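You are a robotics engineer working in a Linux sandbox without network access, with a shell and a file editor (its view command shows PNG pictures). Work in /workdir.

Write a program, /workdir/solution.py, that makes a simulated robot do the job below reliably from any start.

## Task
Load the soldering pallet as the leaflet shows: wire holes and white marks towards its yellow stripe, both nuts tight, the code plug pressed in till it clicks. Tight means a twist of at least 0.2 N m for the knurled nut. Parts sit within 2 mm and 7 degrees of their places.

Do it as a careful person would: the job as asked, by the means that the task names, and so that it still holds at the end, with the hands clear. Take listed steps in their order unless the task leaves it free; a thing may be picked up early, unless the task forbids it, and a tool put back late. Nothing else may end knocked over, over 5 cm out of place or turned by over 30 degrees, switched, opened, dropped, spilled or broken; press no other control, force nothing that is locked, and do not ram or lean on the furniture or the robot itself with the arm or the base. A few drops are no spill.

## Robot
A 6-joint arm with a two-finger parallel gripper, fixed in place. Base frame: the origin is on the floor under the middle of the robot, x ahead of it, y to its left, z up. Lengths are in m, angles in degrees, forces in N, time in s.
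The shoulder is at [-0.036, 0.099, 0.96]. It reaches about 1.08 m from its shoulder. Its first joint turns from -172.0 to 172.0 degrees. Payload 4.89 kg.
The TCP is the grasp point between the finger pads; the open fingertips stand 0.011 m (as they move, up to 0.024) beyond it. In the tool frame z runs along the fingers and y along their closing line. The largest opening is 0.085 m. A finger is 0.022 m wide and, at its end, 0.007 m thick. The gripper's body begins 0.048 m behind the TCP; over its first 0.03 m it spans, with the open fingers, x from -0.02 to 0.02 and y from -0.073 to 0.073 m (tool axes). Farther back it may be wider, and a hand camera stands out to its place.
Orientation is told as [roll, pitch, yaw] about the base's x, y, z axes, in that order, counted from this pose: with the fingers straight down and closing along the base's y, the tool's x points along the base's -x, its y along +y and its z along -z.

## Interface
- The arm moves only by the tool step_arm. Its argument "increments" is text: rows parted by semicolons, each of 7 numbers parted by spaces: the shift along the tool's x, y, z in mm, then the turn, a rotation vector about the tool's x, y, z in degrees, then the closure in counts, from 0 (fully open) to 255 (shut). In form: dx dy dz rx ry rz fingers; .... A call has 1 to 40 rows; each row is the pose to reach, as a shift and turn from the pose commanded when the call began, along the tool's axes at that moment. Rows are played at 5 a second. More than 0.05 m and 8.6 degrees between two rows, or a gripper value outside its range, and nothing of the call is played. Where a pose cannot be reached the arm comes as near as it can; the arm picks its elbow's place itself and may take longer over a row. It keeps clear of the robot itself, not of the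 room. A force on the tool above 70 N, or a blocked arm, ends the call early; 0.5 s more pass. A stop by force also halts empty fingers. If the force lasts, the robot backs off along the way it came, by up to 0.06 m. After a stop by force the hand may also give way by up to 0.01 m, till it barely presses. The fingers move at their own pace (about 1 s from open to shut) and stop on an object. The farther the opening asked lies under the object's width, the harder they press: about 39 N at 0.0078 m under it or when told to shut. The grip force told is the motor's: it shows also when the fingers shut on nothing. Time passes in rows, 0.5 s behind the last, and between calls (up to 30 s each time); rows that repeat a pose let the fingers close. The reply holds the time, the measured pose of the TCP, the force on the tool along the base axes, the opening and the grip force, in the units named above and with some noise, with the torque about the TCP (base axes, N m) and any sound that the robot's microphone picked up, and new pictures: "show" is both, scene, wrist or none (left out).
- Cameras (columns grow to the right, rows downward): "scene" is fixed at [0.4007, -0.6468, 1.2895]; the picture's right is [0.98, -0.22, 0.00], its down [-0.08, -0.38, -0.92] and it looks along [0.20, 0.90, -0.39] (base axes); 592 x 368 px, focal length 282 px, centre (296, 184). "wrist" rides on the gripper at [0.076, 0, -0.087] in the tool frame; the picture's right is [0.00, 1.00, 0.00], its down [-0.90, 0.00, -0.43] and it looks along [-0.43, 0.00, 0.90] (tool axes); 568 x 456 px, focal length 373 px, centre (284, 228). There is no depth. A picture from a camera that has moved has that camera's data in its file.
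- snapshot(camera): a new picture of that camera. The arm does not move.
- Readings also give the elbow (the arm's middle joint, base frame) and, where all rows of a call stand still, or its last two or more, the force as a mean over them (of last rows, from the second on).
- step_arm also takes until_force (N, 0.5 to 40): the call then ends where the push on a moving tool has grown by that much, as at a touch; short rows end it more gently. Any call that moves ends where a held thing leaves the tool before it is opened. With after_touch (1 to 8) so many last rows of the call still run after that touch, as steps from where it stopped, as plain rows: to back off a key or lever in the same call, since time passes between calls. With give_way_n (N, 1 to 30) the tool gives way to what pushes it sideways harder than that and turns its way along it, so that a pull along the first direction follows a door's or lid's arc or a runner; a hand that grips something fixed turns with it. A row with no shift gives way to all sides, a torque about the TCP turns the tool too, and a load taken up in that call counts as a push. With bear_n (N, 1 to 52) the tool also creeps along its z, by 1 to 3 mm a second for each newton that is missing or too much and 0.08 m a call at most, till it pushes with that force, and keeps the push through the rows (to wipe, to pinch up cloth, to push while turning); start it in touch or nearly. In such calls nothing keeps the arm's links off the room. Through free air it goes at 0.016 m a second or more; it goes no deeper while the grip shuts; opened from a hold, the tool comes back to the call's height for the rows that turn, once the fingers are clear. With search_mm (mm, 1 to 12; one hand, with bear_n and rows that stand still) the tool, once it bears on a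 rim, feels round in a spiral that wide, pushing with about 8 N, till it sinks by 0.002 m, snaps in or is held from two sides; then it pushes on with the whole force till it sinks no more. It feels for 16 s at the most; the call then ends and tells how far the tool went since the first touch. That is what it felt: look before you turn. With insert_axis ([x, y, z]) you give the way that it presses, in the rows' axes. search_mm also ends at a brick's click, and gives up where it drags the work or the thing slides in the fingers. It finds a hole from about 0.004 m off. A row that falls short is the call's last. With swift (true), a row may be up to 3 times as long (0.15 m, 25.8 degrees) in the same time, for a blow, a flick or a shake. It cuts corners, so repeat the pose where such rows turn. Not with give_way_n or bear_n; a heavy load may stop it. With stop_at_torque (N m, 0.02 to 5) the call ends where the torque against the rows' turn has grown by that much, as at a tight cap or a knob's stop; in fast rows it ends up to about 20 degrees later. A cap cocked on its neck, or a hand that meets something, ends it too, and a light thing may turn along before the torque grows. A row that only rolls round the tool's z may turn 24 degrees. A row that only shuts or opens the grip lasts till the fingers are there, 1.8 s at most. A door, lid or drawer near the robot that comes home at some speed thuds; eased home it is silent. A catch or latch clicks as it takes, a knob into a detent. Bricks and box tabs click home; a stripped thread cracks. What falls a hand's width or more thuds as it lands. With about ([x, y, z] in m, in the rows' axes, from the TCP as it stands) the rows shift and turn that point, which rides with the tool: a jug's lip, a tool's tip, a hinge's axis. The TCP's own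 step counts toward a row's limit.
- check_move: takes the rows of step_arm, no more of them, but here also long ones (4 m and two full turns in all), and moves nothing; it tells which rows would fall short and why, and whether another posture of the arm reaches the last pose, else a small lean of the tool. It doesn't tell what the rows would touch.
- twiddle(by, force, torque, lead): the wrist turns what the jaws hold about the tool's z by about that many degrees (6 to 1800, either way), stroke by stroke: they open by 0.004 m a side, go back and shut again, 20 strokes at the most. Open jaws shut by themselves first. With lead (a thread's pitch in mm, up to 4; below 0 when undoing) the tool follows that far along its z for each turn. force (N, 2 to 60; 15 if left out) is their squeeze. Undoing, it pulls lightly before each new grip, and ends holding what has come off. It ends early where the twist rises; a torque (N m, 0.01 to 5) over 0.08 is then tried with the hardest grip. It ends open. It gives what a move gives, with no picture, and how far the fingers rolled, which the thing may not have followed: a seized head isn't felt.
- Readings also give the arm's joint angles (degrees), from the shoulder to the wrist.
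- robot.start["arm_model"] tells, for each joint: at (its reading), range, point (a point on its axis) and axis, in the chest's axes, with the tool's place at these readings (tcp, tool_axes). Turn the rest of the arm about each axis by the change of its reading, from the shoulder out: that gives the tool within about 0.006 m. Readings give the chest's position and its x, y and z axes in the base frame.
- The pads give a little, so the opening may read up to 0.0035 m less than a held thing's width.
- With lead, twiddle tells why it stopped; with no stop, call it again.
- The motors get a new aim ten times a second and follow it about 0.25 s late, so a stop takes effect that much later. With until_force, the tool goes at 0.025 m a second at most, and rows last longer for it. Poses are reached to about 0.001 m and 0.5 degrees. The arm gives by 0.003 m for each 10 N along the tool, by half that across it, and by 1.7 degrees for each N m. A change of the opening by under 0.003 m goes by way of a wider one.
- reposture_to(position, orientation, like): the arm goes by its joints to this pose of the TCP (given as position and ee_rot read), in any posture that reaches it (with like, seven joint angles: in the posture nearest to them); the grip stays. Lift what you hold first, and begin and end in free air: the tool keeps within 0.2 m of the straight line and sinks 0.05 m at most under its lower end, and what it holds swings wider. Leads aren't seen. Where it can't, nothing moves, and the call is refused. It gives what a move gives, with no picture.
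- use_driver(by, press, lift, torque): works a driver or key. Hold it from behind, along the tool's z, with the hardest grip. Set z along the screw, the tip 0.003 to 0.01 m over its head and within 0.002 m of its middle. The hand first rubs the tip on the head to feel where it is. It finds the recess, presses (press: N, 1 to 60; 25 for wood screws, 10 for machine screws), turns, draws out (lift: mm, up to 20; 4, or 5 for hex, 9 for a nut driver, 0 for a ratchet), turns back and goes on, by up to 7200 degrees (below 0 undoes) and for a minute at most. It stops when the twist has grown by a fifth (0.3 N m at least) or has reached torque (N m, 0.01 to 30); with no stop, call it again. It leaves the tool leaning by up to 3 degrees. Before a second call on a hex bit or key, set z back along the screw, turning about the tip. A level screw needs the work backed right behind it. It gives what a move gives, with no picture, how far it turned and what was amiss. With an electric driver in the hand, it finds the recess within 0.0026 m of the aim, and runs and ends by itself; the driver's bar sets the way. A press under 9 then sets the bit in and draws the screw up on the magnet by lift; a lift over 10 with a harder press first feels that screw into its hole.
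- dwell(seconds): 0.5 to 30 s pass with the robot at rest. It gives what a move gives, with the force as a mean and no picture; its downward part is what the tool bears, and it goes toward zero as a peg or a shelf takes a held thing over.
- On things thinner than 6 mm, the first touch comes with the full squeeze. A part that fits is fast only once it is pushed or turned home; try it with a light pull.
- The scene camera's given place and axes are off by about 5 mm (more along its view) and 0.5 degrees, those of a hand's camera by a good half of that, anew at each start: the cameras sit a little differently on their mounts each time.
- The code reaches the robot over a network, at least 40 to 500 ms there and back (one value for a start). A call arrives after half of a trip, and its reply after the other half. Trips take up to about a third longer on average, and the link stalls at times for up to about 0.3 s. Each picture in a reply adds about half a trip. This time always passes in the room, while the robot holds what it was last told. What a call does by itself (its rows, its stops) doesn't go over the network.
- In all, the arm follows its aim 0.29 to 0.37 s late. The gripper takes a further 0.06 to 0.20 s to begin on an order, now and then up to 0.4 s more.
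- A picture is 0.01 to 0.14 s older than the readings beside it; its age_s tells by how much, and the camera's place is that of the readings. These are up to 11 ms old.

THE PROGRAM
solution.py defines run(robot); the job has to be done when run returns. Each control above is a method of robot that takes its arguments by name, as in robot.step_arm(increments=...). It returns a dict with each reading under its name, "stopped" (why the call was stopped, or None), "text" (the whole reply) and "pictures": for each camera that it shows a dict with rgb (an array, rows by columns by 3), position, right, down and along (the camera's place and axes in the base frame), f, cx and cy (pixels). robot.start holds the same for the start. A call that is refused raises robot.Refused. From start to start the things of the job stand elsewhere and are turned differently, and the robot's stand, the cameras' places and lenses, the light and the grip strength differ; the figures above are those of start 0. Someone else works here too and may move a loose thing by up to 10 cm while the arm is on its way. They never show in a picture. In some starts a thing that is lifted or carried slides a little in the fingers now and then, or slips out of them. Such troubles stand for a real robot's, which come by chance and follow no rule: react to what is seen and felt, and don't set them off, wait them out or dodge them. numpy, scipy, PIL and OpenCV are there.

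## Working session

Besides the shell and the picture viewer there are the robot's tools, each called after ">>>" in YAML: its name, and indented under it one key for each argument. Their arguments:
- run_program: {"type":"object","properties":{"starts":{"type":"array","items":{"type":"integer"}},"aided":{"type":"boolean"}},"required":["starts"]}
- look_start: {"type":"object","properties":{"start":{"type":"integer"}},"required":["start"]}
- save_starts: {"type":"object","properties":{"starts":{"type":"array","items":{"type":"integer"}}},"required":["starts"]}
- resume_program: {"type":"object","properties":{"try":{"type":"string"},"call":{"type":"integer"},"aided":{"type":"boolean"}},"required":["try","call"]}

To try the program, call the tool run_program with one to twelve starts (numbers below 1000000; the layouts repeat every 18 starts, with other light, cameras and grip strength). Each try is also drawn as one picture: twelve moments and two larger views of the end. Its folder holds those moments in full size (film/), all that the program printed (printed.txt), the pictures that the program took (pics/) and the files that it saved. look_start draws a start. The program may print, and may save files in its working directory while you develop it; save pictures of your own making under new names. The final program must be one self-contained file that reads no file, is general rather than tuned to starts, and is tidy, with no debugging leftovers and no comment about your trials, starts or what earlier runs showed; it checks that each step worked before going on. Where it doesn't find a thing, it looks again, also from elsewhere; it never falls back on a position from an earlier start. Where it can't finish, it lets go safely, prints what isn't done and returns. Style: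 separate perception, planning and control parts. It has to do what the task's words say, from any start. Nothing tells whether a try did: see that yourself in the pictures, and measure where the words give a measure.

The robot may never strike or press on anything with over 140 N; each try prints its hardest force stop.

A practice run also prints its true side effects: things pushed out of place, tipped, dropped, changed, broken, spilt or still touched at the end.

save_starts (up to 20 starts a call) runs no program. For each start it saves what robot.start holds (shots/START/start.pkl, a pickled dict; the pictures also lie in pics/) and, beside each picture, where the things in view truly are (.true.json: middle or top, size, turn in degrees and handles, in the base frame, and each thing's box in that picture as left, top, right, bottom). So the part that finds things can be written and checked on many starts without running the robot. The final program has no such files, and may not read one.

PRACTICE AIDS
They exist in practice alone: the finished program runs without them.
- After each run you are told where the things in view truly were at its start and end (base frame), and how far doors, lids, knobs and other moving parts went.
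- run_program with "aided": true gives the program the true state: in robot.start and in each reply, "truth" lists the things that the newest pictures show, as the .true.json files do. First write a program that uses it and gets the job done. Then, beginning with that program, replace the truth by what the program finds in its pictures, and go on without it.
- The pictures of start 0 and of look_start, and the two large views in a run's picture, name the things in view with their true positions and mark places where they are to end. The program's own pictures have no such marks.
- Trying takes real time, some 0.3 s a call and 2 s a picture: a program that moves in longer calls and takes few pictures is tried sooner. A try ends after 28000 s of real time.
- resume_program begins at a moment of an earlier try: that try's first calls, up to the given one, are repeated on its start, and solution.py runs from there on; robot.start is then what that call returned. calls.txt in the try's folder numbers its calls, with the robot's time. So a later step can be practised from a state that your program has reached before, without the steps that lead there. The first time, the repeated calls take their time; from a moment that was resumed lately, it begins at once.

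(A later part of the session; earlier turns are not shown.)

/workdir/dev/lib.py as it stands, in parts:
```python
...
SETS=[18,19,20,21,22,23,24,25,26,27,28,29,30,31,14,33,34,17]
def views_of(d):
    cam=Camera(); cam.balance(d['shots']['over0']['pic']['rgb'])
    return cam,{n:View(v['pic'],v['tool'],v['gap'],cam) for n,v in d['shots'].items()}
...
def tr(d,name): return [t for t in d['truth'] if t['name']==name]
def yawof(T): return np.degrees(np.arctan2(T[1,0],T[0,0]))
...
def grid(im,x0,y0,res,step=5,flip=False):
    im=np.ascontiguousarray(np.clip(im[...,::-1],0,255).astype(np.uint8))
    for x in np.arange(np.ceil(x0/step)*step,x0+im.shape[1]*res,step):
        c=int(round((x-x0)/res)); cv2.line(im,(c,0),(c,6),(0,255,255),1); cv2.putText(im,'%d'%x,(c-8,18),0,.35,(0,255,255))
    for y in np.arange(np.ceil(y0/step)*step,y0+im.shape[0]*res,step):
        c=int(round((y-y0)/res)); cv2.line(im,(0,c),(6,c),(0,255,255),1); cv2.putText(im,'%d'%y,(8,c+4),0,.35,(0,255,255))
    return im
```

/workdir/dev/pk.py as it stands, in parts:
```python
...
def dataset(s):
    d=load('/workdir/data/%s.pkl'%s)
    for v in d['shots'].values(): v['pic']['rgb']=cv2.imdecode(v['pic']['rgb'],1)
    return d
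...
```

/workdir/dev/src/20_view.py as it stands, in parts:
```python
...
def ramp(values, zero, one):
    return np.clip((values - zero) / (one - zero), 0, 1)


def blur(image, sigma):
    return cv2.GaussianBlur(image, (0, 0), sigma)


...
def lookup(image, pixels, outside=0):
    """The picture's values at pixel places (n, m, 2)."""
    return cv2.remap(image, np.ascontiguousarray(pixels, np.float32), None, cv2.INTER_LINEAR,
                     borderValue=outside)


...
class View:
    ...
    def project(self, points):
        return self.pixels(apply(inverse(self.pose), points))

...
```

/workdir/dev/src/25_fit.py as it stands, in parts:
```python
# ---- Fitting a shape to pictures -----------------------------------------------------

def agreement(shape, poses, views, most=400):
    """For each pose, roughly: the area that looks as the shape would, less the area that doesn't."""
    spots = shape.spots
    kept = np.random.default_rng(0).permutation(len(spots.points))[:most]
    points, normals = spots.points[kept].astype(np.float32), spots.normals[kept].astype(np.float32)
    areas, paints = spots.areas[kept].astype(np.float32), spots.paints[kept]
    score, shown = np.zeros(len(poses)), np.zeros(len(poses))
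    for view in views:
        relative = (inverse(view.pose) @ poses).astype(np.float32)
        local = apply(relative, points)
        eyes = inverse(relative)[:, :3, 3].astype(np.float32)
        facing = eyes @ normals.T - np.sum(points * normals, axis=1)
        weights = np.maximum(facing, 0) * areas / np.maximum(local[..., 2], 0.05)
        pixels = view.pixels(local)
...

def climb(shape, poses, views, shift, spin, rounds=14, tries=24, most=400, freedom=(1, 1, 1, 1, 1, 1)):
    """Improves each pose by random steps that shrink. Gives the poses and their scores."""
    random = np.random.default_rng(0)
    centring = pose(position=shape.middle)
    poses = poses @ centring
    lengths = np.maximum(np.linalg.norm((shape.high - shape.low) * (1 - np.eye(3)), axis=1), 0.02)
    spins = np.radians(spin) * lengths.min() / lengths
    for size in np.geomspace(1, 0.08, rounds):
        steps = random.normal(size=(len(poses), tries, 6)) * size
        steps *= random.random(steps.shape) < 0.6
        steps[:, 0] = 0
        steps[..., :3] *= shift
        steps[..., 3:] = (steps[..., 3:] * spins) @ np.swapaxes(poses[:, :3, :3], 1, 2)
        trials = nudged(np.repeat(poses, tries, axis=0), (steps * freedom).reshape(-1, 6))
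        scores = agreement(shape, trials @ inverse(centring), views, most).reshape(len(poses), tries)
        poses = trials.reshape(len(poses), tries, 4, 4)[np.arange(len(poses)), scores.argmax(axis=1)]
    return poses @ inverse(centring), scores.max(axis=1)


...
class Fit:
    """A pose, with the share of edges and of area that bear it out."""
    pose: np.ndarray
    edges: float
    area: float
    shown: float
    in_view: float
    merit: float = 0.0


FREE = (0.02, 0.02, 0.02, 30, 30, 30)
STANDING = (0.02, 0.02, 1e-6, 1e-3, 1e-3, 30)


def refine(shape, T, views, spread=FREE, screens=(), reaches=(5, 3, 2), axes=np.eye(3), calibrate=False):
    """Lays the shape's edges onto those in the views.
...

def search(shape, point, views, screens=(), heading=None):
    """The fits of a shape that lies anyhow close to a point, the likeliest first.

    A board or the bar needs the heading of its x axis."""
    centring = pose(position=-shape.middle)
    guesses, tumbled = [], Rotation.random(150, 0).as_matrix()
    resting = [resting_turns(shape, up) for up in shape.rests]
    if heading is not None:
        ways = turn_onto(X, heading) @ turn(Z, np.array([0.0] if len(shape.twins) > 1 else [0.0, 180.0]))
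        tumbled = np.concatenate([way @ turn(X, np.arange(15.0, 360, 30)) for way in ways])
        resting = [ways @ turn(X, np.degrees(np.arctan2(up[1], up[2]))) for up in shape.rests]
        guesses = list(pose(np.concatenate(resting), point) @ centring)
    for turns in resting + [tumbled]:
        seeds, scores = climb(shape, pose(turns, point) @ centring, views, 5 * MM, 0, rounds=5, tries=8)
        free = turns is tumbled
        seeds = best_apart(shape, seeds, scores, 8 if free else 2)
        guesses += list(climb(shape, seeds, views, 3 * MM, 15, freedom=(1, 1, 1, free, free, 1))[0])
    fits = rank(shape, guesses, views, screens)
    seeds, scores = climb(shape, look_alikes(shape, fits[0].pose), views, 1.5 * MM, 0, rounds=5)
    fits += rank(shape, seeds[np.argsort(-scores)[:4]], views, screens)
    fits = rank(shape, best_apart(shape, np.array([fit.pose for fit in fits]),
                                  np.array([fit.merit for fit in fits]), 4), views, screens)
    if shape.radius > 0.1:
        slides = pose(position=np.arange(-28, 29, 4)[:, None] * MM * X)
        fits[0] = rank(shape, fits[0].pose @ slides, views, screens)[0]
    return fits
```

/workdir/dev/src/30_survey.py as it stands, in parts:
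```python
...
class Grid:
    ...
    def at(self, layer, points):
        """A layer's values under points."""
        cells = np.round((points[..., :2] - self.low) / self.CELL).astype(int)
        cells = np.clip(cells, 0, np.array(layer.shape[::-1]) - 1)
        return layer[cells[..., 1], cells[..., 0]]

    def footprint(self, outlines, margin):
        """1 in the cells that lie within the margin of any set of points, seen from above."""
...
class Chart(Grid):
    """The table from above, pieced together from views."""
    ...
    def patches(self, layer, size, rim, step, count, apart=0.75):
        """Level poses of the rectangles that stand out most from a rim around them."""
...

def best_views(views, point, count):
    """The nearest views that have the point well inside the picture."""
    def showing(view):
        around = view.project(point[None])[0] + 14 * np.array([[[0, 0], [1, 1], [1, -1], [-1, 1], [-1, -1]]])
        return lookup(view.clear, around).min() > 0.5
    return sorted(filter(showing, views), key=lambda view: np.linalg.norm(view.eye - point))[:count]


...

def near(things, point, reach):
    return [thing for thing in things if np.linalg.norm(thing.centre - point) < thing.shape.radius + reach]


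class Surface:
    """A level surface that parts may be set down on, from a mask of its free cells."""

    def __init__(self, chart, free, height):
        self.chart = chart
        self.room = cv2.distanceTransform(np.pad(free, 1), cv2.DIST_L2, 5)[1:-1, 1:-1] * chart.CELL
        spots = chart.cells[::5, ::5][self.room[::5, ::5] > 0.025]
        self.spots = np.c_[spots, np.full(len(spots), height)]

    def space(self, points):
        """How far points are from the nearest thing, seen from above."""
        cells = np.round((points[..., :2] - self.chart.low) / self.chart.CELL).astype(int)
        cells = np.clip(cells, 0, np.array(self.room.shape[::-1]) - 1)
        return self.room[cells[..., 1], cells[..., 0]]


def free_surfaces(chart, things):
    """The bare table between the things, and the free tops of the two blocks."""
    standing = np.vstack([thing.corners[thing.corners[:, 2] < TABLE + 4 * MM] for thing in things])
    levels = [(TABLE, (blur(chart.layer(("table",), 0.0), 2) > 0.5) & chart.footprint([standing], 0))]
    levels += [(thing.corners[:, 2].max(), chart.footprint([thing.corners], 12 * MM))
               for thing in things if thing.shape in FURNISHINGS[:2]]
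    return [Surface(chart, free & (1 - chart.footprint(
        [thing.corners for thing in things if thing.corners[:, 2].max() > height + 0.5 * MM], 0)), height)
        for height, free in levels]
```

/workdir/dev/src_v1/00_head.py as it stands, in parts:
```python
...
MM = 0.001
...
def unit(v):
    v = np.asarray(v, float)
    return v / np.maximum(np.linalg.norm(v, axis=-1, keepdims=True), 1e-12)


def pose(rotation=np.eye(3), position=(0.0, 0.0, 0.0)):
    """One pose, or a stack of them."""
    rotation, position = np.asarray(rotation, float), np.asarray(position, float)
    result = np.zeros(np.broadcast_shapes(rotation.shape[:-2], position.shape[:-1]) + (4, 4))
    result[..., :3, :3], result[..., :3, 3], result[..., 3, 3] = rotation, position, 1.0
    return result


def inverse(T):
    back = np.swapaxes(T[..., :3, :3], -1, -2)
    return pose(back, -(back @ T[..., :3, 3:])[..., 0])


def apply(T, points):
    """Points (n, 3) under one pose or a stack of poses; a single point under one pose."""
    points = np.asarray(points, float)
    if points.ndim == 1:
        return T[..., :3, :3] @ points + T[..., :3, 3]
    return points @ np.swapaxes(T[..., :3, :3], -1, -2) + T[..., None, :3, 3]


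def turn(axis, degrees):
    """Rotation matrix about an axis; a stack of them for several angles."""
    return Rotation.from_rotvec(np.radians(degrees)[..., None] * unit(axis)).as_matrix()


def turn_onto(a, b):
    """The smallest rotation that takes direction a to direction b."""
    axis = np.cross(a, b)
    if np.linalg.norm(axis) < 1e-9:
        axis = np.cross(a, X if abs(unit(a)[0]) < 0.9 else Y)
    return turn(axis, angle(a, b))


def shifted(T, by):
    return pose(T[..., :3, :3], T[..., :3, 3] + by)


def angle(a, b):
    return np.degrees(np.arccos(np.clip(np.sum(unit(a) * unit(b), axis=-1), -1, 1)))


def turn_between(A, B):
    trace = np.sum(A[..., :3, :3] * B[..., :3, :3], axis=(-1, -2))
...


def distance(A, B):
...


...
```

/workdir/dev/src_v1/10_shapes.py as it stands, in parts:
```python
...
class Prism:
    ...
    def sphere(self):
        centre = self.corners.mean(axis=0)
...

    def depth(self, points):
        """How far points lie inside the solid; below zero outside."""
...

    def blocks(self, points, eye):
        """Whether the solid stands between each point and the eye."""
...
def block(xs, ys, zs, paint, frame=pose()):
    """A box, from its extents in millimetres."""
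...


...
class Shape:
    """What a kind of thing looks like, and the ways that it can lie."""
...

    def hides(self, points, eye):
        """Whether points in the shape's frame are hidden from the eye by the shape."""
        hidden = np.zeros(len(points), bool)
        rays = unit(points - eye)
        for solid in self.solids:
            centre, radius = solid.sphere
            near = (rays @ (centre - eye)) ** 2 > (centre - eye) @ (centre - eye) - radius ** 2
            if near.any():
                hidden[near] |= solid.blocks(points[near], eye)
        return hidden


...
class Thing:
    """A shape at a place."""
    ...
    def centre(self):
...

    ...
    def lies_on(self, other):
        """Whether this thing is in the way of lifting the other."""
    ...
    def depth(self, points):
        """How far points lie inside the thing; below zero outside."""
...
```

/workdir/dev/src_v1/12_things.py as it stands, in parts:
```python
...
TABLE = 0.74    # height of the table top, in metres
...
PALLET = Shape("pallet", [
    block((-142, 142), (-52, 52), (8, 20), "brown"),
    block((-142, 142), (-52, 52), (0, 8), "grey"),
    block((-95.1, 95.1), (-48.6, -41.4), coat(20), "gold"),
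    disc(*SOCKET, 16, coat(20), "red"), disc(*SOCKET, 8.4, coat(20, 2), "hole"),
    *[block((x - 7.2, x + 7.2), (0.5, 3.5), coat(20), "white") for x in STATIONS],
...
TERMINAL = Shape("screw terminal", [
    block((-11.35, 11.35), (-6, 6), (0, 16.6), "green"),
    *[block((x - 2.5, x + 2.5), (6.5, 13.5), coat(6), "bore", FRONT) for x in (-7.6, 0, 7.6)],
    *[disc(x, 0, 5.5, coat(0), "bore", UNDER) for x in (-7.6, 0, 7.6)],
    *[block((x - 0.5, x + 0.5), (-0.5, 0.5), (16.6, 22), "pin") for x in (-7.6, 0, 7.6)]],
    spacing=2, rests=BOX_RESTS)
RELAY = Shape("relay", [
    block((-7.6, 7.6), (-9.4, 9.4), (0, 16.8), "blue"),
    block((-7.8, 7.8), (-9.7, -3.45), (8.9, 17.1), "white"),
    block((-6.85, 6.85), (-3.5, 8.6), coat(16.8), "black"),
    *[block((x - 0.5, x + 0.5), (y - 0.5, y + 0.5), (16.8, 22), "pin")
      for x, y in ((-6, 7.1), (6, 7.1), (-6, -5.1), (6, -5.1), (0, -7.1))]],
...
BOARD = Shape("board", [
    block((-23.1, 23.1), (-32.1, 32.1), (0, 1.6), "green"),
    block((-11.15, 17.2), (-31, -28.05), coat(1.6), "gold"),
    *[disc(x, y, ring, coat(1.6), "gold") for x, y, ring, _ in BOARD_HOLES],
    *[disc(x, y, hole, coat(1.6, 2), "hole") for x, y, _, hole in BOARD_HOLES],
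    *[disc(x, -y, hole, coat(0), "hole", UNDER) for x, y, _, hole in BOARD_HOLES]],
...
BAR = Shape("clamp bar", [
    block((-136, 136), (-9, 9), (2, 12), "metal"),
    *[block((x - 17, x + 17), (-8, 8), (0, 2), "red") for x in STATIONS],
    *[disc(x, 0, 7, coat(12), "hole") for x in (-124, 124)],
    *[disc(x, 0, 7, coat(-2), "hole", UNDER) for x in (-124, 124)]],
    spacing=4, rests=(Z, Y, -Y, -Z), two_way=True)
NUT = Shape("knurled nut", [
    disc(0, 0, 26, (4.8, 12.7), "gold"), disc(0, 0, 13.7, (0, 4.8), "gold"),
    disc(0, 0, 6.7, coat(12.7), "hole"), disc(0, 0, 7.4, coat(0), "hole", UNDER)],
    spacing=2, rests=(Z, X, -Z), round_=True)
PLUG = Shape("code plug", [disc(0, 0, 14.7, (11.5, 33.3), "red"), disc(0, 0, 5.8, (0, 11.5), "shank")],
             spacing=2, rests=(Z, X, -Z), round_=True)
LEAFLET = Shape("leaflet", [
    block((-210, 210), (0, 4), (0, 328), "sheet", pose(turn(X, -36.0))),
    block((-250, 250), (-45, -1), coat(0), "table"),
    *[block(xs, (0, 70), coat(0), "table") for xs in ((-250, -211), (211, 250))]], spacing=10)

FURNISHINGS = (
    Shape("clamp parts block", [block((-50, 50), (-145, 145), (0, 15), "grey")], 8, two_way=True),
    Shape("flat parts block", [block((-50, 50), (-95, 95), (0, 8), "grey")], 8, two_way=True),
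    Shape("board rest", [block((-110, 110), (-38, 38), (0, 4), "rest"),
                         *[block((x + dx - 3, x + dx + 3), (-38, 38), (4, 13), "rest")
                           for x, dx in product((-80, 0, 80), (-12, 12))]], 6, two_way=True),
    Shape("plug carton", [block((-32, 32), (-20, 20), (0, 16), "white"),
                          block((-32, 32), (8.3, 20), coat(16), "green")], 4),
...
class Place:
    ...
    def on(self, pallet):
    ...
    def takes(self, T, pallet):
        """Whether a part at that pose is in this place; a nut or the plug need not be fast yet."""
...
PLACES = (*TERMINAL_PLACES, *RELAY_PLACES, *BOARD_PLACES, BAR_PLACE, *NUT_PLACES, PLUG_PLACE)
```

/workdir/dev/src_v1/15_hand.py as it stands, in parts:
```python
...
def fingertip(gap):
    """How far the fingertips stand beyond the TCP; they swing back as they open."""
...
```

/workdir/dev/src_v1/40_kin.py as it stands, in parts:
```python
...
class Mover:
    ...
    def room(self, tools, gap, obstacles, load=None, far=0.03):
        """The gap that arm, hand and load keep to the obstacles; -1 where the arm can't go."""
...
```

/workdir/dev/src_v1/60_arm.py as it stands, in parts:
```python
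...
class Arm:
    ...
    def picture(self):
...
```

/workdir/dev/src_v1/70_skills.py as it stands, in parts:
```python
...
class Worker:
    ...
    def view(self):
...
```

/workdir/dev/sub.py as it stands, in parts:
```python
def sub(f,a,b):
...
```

```bash
cd /workdir/dev; python3 - <<'E'
s=open('src/30_survey.py').read()
a=s.index('def best_views(')
s=s[:a]+'''def near(things, point, reach):
    return [thing for thing in things
            if np.linalg.norm(thing.centre - point) < thing.shape.radius + reach]


def best_views(views, point, count):
    """The nearest views that have the point well inside the picture."""
    around = 14 * np.array([[[0, 0], [1, 1], [1, -1], [-1, 1], [-1, -1]]])
    showing = [view for view in views if lookup(view.clear, view.project(point) + around).all()]
    return sorted(showing, key=lambda view: np.linalg.norm(view.eye - point))[:count]


def stand(shape, seeds, views, shift=8 * MM, spin=10, screens=()):
    """The best fit of a shape that stands on the table, from rough poses."""
    seeds, scores = climb(shape, np.array(seeds), views, shift, spin, most=1500, freedom=LEVEL)
    return refine(shape, seeds[np.argmax(scores)], views, STANDING, screens)


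def find_standing(shape, chart, screens=(), area=1):
    """The fit of a large thing that stands on the table, within that area; or None."""
    paints = np.unique(shape.spots.paints[shape.spots.areas > 1e-5])
    layer, size = chart.layer(paints, shape.bulk.high) * area, np.ptp(shape.bulk.outline, axis=0)
    places = [T for T in chart.patches(layer, size, 10 * MM, 6, 8, apart=0.15)
              if all(thing.depth(T[None, :3, 3] + 2 * MM * Z) < 0 for thing in screens)]
    fits = [stand(shape, [T, T @ pose(turn(Z, 180.0))], chart.views, screens=screens)
            for T in places[:4]]
    return max((fit for fit in fits if fit.score > 0.5), key=lambda fit: fit.score, default=None)


def find_leaflet(views, point):
    """The leaflet that leans away from the robot behind a point of the table."""
    offsets = np.array(list(product(np.arange(0.08, 0.3, 0.02), np.arange(-0.12, 0.13, 0.04), [0])))
    seeds = pose(turn(Z, -90.0), [*point[:2], TABLE] + offsets)
    seeds = seeds[np.argsort(-agreement(LEAFLET, seeds, views))[:4]]
    return Thing(LEAFLET, stand(LEAFLET, seeds, views, 15 * MM, 4).pose)


@dataclass
class Sign:
    """How a part shows on the chart: a patch of its paints, at one of some heights."""
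    paints: tuple
    heights: tuple
    size: tuple
    rim: float
    step: float = 180       # between the headings that are tried


SIGNS = {BAR: Sign(("metal",), (0.012, 0.025), (0.272, 0.016), 0.01, 2),
         BOARD: Sign(("green", "gold"), (0.014, 0.003), (0.046, 0.064), 0.008, 10),
         NUT: Sign(("gold",), (0.01, 0.024), (0.02, 0.02), 0.012),
         TERMINAL: Sign(("green",), (0.012,), (0.014, 0.014), 0.014),
         RELAY: Sign(("blue", "near blue"), (0.012,), (0.016, 0.016), 0.014),
         PLUG: Sign(("red",), (0.022,), (0.012, 0.012), 0.014)}


def unexplained(shape, chart, known, anywhere):
    """The cells where a part's colour isn't due to a known thing.

    With `anywhere`, only the leaflets and the parts of the same kind count."""
    def explains(thing, prism):
        if prism.paint not in SIGNS[shape].paints or prism.sphere[1] < 7 * MM:
            return prism.paint == "sheet"
        return thing.shape is shape or not (anywhere or thing.shape is BOARD and prism.flat)

    return 1 - chart.footprint([apply(thing.pose, prism.corners) for thing in known
                                for prism in thing.shape.prisms if explains(thing, prism)], 4 * MM)


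def likely_places(shape, chart, area, count, known, anywhere):
    """Rough poses of the patches that look most like a part."""
    sign, places = SIGNS[shape], []
    for height in sign.heights:
        layer = chart.layer(sign.paints, height) * area
        if shape is BOARD:
            bars = chart.footprint([thing.corners for thing in known if thing.shape is BAR], 6 * MM)
            layer = np.where(bars, cv2.morphologyEx(layer, cv2.MORPH_CLOSE, np.ones((15, 15))), layer)
        if sign.size[0] < 0.03 and not anywhere:
            large = cv2.dilate(cv2.erode(layer, np.ones((19, 19))), np.ones((31, 31)))
            layer -= np.minimum(layer, large)
        places += [shifted(T, height * Z)
                   for T in chart.patches(layer, sign.size, sign.rim, sign.step, count)]
    return places


def find_parts(shape, chart, count, known, decoys=(), anywhere=False):
    """Up to `count` parts of one kind that are neither known already nor known to be decoys."""
    sign, area, found = SIGNS[shape], unexplained(shape, chart, known, anywhere), []

    def apart(point, things, by):
        return all(np.linalg.norm(point - thing.centre) > by for thing in things if thing.shape is shape)

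    for T in likely_places(shape, chart, area, count + 2, known, anywhere):
        point, views = T[:3, 3], best_views(chart.views, T[:3, 3], 9 if shape is BAR else 4)
        if views and apart(point, found, min(sign.size[1], 0.03)):
            fit = search(shape, point, views, near(known, point, shape.radius + 0.03), T[:3, 0])[0]
            found.append(Thing(shape, fit.pose, fit.merit))
    kept = []
    for thing in sorted(found, key=lambda thing: -thing.merit):
        if (thing.merit > 0.8 and chart.at(area, thing.centre) and apart(thing.centre, decoys, 6 * MM)
                and apart(thing.centre, known + kept, 0.7 * min(sign.size))):
            kept.append(thing)
    return kept[:count]


class Surface:
    """A level surface that parts may be set down on, from a mask of its free cells."""

    def __init__(self, grid, free, height):
        self.grid = grid
        self.room = cv2.distanceTransform(np.pad(free, 1), cv2.DIST_L2, 5)[1:-1, 1:-1] * grid.CELL
        spots = grid.cells[::5, ::5][self.room[::5, ::5] > 0.025]
        self.spots = np.c_[spots, np.full(len(spots), height)]

    def space(self, points):
        """How far points are from the nearest thing, seen from above."""
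        return self.grid.at(self.room, points)


class Tabletop(Grid):
    """How far the table reaches, and where it is bare."""

    def __init__(self, chart):
        super().__init__(chart.low, chart.high)
        layer = blur(chart.layer(("table",), 0.0), 2)
        pieces = ndimage.label(layer > 0.85)[0]
        sizes = np.bincount(pieces.ravel(), (pieces > 0).ravel())
        self.extent = self.footprint([self.cells[sizes[pieces] >= 0.15 * sizes.max()]], 6 * MM)
        self.bare = (layer > 0.5) & self.extent

    def free_surfaces(self, things):
        """The bare table between the things, and the free tops of the two blocks."""
        corners = np.vstack([thing.corners for thing in things])
        levels = [(TABLE, self.bare & self.footprint([corners[corners[:, 2] < TABLE + 4 * MM]], 0))]
        levels += [(thing.corners[:, 2].max(), self.footprint([thing.corners], 12 * MM))
                   for thing in things if thing.shape in BLOCKS]
        surfaces = []
        for height, free in levels:
            higher = [thing.corners for thing in things if thing.corners[:, 2].max() > height + 0.5 * MM]
            surfaces.append(Surface(self, free & (1 - self.footprint(higher, 0)), height))
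        return surfaces


'''
open('src/30_survey.py','w').write(s)
from sub import sub
sub('25_fit.py','''    merit: float = 0.0


FREE = (0.02, 0.02, 0.02, 30, 30, 30)
STANDING = (0.02, 0.02, 1e-6, 1e-3, 1e-3, 30)
''','''    merit: float = 0.0

    @property
    def score(self):
        return self.edges + self.area
''')
sub('25_fit.py','''# ---- Fitting a shape to pictures -----------------------------------------------------
''','''# ---- Fitting a shape to pictures -----------------------------------------------------

# How far a fit may move a thing: along three axes in metres, and about them in degrees.
FREE = (0.02, 0.02, 0.02, 30, 30, 30)
LYING = (0.02, 0.02, 0.02, 1e-3, 1e-3, 30)
STANDING = (0.02, 0.02, 1e-6, 1e-3, 1e-3, 30)
NUDGED = (MM, MM, 1e-6, 1e-3, 1e-3, 0.3)
SUNK = (0.0001, 0.0003, 0.004, 0.05, 0.05, 0.3)
SUNK_OR_SWUNG = (0.0003, 0.0003, 0.004, 0.5, 10, 1)
SLID = (0.004, 0.0003, 0.004, 1, 10, 1)

# Which of those six ways a search may try.
ANYHOW, ON_A_FACE, LEVEL = (1, 1, 1, 1, 1, 1), (1, 1, 1, 0, 0, 1), (1, 1, 0, 0, 0, 1)

''')
sub('25_fit.py',"most=400, freedom=(1, 1, 1, 1, 1, 1)):","most=400, freedom=ANYHOW):")
sub('25_fit.py',"freedom=(1, 1, 1, free, free, 1))","freedom=ANYHOW if free else ON_A_FACE)")
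sub('25_fit.py',"def search(shape, point, views, screens=(), heading=None):","def search(shape, point, views, screens, heading):")
sub('25_fit.py',"A board or the bar needs the heading of its x axis.","For a board or the bar, the x axis is taken to lie roughly along the heading.")
sub('25_fit.py',"    if heading is not None:\n","    if shape in (BOARD, BAR):\n")
sub('12_things.py','''FURNISHINGS = (
    Shape("clamp parts block", [block((-50, 50), (-145, 145), (0, 15), "grey")], 8, two_way=True),
    Shape("flat parts block", [block((-50, 50), (-95, 95), (0, 8), "grey")], 8, two_way=True),
    Shape("board rest", [block((-110, 110), (-38, 38), (0, 4), "rest"),
                         *[block((x + dx - 3, x + dx + 3), (-38, 38), (4, 13), "rest")
                           for x, dx in product((-80, 0, 80), (-12, 12))]], 6, two_way=True),
''','''BLOCKS = (
    Shape("clamp parts block", [block((-50, 50), (-145, 145), (0, 15), "grey")], 8, two_way=True),
    Shape("flat parts block", [block((-50, 50), (-95, 95), (0, 8), "grey")], 8, two_way=True))

REST_SLOTS = (-80, 0, 80)
BOARD_REST = Shape("board rest", [
    block((-110, 110), (-38, 38), (0, 4), "rest"),
    *[block((x + dx - 3, x + dx + 3), (-38, 38), (4, 13), "rest")
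      for x, dx in product(REST_SLOTS, (-12, 12))]], spacing=6, two_way=True)

FURNISHINGS = (
    *BLOCKS, BOARD_REST,
''')
sub('10_shapes.py','''    merit: float = 0.0

''','''    merit: float = 0.0      # how well the pictures bear it out
    fast: bool = False      # a nut that is tight, or a plug that has clicked

''')
sub('10_shapes.py','''    def hides(self, points, eye):
        """Whether points in the shape's frame''','''    def nearest_rest(self, T):
        """Of the directions that the shape can lie with upwards, the steepest at that pose."""
        ups = self.rests @ T[:3, :3].T
        if self.round:
            ups[1] = unit(Z - T[2, 2] * T[:3, 2] + 1e-9 * X)
        return ups[np.argmin(angle(ups, Z))]

    def hides(self, points, eye):
        """Whether points in the shape's frame''')
sub('00_head.py','''def angle(a, b):''','''def turned(T, rotation, about):
    return pose(rotation @ T[:3, :3], about + rotation @ (T[:3, 3] - about))


def angle(a, b):''')
E
cat > src/35_scene.py <<'E'
# ---- Checking on things --------------------------------------------------------------

def still_there(thing, views, screens, within=6 * MM):
    """False if the views deny that a thing is where it was."""
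    fit = refine(thing.shape, thing.pose, views, STANDING, screens)
    moved = np.linalg.norm(apply(fit.pose, thing.shape.middle) - thing.centre)
    return fit.in_view < 0.2 or fit.score > 0.6 and moved < within


def laid_flat(shape, fit, views, screens):
    """The fit, turned onto the nearest face if it looks just as well so."""
    up = shape.nearest_rest(fit.pose)
    if angle(up, Z) > 8:
        return fit
    flat = turned(fit.pose, turn_onto(up, Z), apply(fit.pose, shape.middle))
    flat = refine(shape, flat, views, LYING, screens)
    flat.merit = fit.merit
    return flat if flat.score > fit.score - 0.05 else fit


def toppled(part):
    """The pose that a leaning part will fall into."""
    corners = part.corners
    foot = corners[corners[:, 2] < corners[:, 2].min() + 0.5 * MM].mean(axis=0)
    return turned(part.pose, turn_onto(part.shape.nearest_rest(part.pose), Z), foot)


def identify(thing, views, screens):
    """The fit of a part in close views, or None; and by how much it beats other ways to lie."""
    shape = thing.shape
    best, *others = search(shape, thing.centre, views, screens, thing.pose[:3, 0])
    lead = best.merit - max([fit.merit for fit in others
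                             if shape.turn_between(fit.pose, best.pose) > 25], default=0)
    if best.edges < 0.55 or best.merit < 1.05:
        return None, lead
    return laid_flat(shape, best, views, screens), lead


def find_in_hand(held, view):
    """The fit, in the tool frame, of a part that may have slid between the pads.

    One view hardly shows how far off the part is. So the part is taken to have slid straight
    down, unless that looks wrong and another slide looks right."""
    shape, tool = held.shape, view.tool

    def best(seeds, count, spread, axes):
        order = np.argsort(-agreement(shape, tool @ seeds, [view]))
        fits = [refine(shape, tool @ T, [view], spread, axes=axes)
                for T in [held.pose, *seeds[order[:4 * count:4]]]]
        for fit in fits:
            fit.pose = inverse(tool) @ fit.pose
            moved = np.linalg.norm(apply(fit.pose, shape.corners) - held.corners, axis=1).mean()
            fit.merit = fit.score - 0.12 * ramp(moved, 0, 3 * MM)
        return max(fits, key=lambda fit: fit.merit)

    down = unit(-tool[2, :3] * [1, 0, 1])
    sunk = best(shifted(held.pose, np.arange(-3, 16, 0.5)[:, None] * MM * down), 2,
                SUNK if shape.radius < 0.03 else SUNK_OR_SWUNG, tool[:3, :3] @ turn_onto(Z, down))
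    if sunk.edges > 0.6 or shape is PLUG:
        return sunk
    pivot = pose(position=fingertip(view.gap) * Z)
    slides = np.array(list(product(np.arange(-7.5, 8, 1.5) * MM, [0], np.arange(-3, 13, 1.5) * MM,
                                   np.arange(-42, 43, 6.0))))
    seeds = pivot @ pose(turn(Y, slides[:, 3]), slides[:, :3]) @ inverse(pivot) @ held.pose
    slid = best(seeds, 6, SLID, tool[:3, :3])
    return slid if slid.edges > 0.75 and slid.merit > sunk.merit + 0.35 else sunk


def seen_in_place(place, pallet, views, screens):
    """The fit of a part that the views show in its place, the right way round; else None.

    A single view tells only whether it sits where it should."""
    shape, goal = place.shape, place.on(pallet)
    if len(views) == 1:
        fit = refine(shape, goal, views, STANDING, screens)
        there = fit.edges > 0.55 and fit.in_view > 0.2 and distance(fit.pose, goal) < 1.3 * MM
        return fit if there else None
    guesses = [goal]
    if shape.round:
        guesses += [shifted(goal, share * place.entry * Z) for share in (0.3, 0.6)]
    elif len(shape.twins) == 1:
        guesses.append(goal @ pose(turn(Z, 180.0)))
    fit = max((refine(shape, T, views, screens=screens) for T in guesses), key=lambda fit: fit.score)
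    return fit if fit.edges > 0.4 and place.takes(fit.pose, pallet) else None


class Scene:
    """What is known about the things on the table."""

    def __init__(self):
        self.pallet = self.table = None
        self.leaflets, self.loose, self.decoys, self.loaded = [], [], [], {}

    @property
    def things(self):
        return [self.pallet] * bool(self.pallet) + self.leaflets + self.loose + [*self.loaded.values()]

    def without(self, thing):
        return [other for other in self.things if other is not thing]

    def screens(self, thing):
        return near(self.without(thing), thing.centre, thing.shape.radius + 0.04)

    def parts(self, shape):
        return [thing for thing in self.loose if thing.shape is shape]

    def open_places(self, shape):
        return [place for place in PLACES if place.shape is shape and place not in self.loaded]

    def missing(self, shape):
        return len(self.open_places(shape)) - len(self.parts(shape))

    def lying_on(self, thing):
        """The loose parts that lie on a thing."""
        return [other for other in near(self.loose, thing.centre, thing.shape.radius)
                if other.shape in SIGNS and other.centre[2] > thing.centre[2] - 2 * MM
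                and other.lies_on(thing)]

    def lying_in(self, place):
        return self.lying_on(Thing(place.shape, place.on(self.pallet)))

    def load(self, place, part):
        """Notes a part as being in its place. A nut or the plug keeps the height that it has."""
        goal = place.on(self.pallet)
        part.pose = shifted(goal, place.shape.round * (part.pose[2, 3] - goal[2, 3]) * Z)
        self.loose.remove(part)
        self.loaded[place] = part

    def unload(self, place):
        self.loose.append(self.loaded.pop(place))

    def height_over(self, place):
        """How far the part in a place is above its seat."""
        return self.loaded[place].pose[2, 3] - place.on(self.pallet)[2, 3]

    def move_pallet(self, T):
        for thing in self.loaded.values():
            thing.pose = T @ inverse(self.pallet.pose) @ thing.pose
        self.pallet.pose = T

    def take_stock(self, views, anywhere=False):
        """Drops the things that the views no longer show, and adds those that they do."""
        middle = self.pallet.pose[:2, 3]
        self.table = self.table or Tabletop(Chart(views, middle - [0.34, 0.58], middle + [0.22, 0.42]))
        chart = Chart(views, self.table.low, self.table.high)
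        for thing in list(self.loose):
            showing = best_views(views, thing.centre, 4 if thing.shape.radius < 0.05 else 9)
            if len(showing) > 1 and not still_there(thing, showing, self.screens(thing)):
                self.loose.remove(thing)
        for shape in FURNISHINGS:
            if not self.parts(shape):
                fit = find_standing(shape, chart, self.things, self.table.extent)
                self.loose += [Thing(shape, fit.pose)] if fit else []
        for shape in SIGNS:
            if self.missing(shape) > 0:
                self.loose += find_parts(shape, chart, self.missing(shape), self.things, self.decoys,
                                         anywhere)


E
cat > t_survey.py <<'E'
from lib import *
import pickle,resource
cv2.setNumThreads(1)
cal=pickle.load(open('/workdir/data/cal.pkl','rb'))
TN={BAR:'clamp bar',BOARD:'relay board',NUT:'knurled nut',TERMINAL:'screw terminal',RELAY:'cube relay',PLUG:'code plug'}
FN=['clamp parts block','flat parts block','small board rest','plug carton','board case']
sets=[int(a) for a in sys.argv[1:]] or SETS
for s in sets:
    d=dataset(s); cam,V=views_of(d); t0=time.process_time(); msg=[]
    f=find_standing(PALLET,Chart([V['over0']],(0.25,-0.15),(1.05,0.9)))
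    e=(f.pose[:2,3]-cal[s][1][:2,3])*1000; msg.append('pallet %.0f %.0f q%.2f'%(*e,f.score))
    P=cal[s][1][:3,3]; cam.mount=cal[s][0]
    vs=[V[n] for n in V if n.startswith('surv')]
    sc=Scene(); sc.pallet=Thing(PALLET,cal[s][1]); sc.leaflets=[find_leaflet(vs+[V['over0']],P+o*Y) for o in (0,-.5)]
    t1=time.process_time(); sc.take_stock(vs)
    for sh,n in zip(FURNISHINGS,FN):
        if not sc.parts(sh): msg.append('NO '+n); continue
        t=tr(d,n); x=sc.parts(sh)[0]
        if t:
            e=np.linalg.norm(x.centre[:2]-t[0]['centre'][:2])*1000; dy=(yawof(x.pose)-t[0]['yaw']+90)%180-90
            if e>2 or abs(dy)>2: msg.append('%s err %.0f %.0f'%(n,e,dy))
    for sh in SIGNS:
        ts=tr(d,TN[sh]); o=[]
        for x in sc.parts(sh):
            t=min(ts,key=lambda t:np.linalg.norm(x.centre-t['centre'])); e=np.linalg.norm(x.centre-t['centre'])*1000; dt=angle(x.pose[:3,2],Z)-t['tilt']
            o.append('%.1f'%x.merit+('' if e<3 and abs(dt)<8 else '(e%.0f t%.0f)'%(e,dt)))
        msg.append(sh.name.split()[-1][:5]+' '+' '.join(o)+(' MISSING' if sc.missing(sh) else ''))
    ys,xs=np.nonzero(sc.table.extent); msg.append('x>%.0f y<%.0f'%(xs.min()*2-340,ys.max()*2-580))
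    print(s,'; '.join(msg),'%.0f+%.0fs'%(t1-t0,time.process_time()-t1),resource.getrusage(0).ru_maxrss//1024,flush=True)
    pickle.dump(([(k.shape.name,k.pose) for k in sc.things],sc.table.bare,sc.table.low,sc.table.high),open('/workdir/data/world_%d.pkl'%s,'wb'))
E
export OMP_NUM_THREADS=1 OPENBLAS_NUM_THREADS=1; (python3 t_survey.py 18 19 20 21 22 23 24 25 26 > /tmp/s1.txt 2>&1 &  python3 t_survey.py 27 28 29 30 31 14 33 34 17 > /tmp/s2.txt 2>&1; wait); cat /tmp/s1.txt /tmp/s2.txt
```

```text
18 pallet 4 -1 q1.52; bar 1.6; board 1.7 1.7 1.3; nut 1.9 1.8; termi 1.8 1.8 1.7; relay 1.5 1.5 1.5; plug 1.4; x>-246 y<310 4+45s 259
19 pallet -1 2 q1.42; bar 1.4; board 1.5 1.5 1.5; nut 1.4 1.2; termi 1.8 1.6 1.6; relay 1.4 1.4 1.3; plug 1.5; x>-246 y<310 3+32s 265
20 pallet 3 0 q1.75; bar 1.7; board 1.7 1.7 1.3; nut 1.8 1.7; termi 1.9 1.9 1.8; relay 1.9 1.6 1.5; plug 1.6; x>-248 y<310 3+35s 265
21 pallet 4 2 q1.58; bar 1.7; board 1.7 1.7 1.7; nut 1.8 1.6; termi 1.8 1.8 1.6; relay 1.9(e4 t-2) 1.4 1.4; plug 1.5; x>-246 y<312 3+36s 265
22 pallet 1 -4 q1.57; bar 1.7; board 1.7 1.6 1.6; nut 1.9 1.8; termi 1.9(e7 t3) 1.8 1.6; relay 1.5 1.5 1.4; plug 1.5; x>-248 y<386 3+39s 268
23 pallet 2 1 q1.60; bar 1.9; board 1.7 1.7 1.6; nut 1.7 1.1(e1 t11); termi 1.8 1.8 1.7; relay 1.5 1.5 1.4; plug 1.3; x>-246 y<310 3+35s 268
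24 pallet 3 -1 q1.66; plug carton err 503 -7; bar 1.7; board 1.7 1.7 1.6; nut 1.8 1.8; termi 1.8 1.8 1.8; relay 1.6 1.4 1.3; plug 1.4; x>-246 y<312 3+37s 273
25 pallet 1 -0 q1.47; bar 1.6; board 1.7 1.7 1.6; nut 1.8 1.7; termi 1.9 1.8(e5 t1) 1.6; relay 1.5 1.4 1.4; plug 1.4; x>-248 y<314 3+38s 273
26 pallet 2 1 q1.56; bar 1.7; board 1.7 1.7 1.6; nut 1.8 1.6; termi 1.9 1.7 1.6; relay 1.5 1.5 1.4; plug 1.5; x>-248 y<314 3+38s 274
27 pallet 2 1 q1.69; bar 1.9; board 1.7 1.6 1.5; nut 1.8 1.7; termi 1.8 1.8 1.8; relay 1.6 1.5 1.5; plug 1.6; x>-248 y<388 4+39s 259
28 pallet 1 5 q1.66; bar 1.9; board 1.7 1.7 1.3; nut 1.9 1.4; termi 1.9 1.9 1.9; relay 1.5 1.4(e511 t97) 1.4; plug 1.6; x>-246 y<384 3+33s 259
29 pallet -0 3 q1.56; bar 1.7; board 1.7 1.7 1.7; nut 1.6 1.5(e2 t10); termi 1.8 1.6 1.6; relay 1.5 1.4 1.4; plug 1.4; x>-246 y<312 3+35s 269
30 pallet -1 1 q1.69; bar 2.0; board 1.6 1.6 1.5; nut 1.7 1.7; termi 1.9 1.9 1.8; relay 1.6 1.5 1.5; plug 1.4; x>-248 y<310 3+36s 270
31 pallet -1 2 q1.44; bar 1.6; board 1.6 1.6 1.5; nut 1.8 1.6; termi 1.9 1.8 1.7; relay 1.4 1.3 1.1(e2 t10); plug 1.2; x>-248 y<312 3+40s 270
14 pallet -3 -2 q1.56; bar 1.9; board 1.7 1.7 1.7; nut 1.7 1.6; termi 1.9 1.9 1.6(e5 t1); relay 1.5 1.4 1.4; plug 1.0; x>-248 y<360 3+31s 279
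33 pallet 2 -1 q1.52; bar 1.7; board 1.8 1.7 1.7; nut 1.7 MISSING; termi 1.8 1.8 1.6; relay 1.7 1.3 1.3; plug 1.5; x>-246 y<312 3+37s 279
34 pallet 4 -0 q1.53; bar 2.0; board 1.7 1.6 1.4; nut 1.6(e1 t9) 1.6; termi 1.8 1.6 1.6; relay 1.3 1.3 1.3; plug 1.4; x>-248 y<310 3+34s 279
17 pallet -1 -2 q1.53; bar 1.0(e6 t3); board 1.7 1.7 1.7; nut 1.7 1.6; termi 1.8 1.7 1.7; relay 1.9 1.8 1.5; plug 1.5; x>-246 y<314 3+39s 279
```

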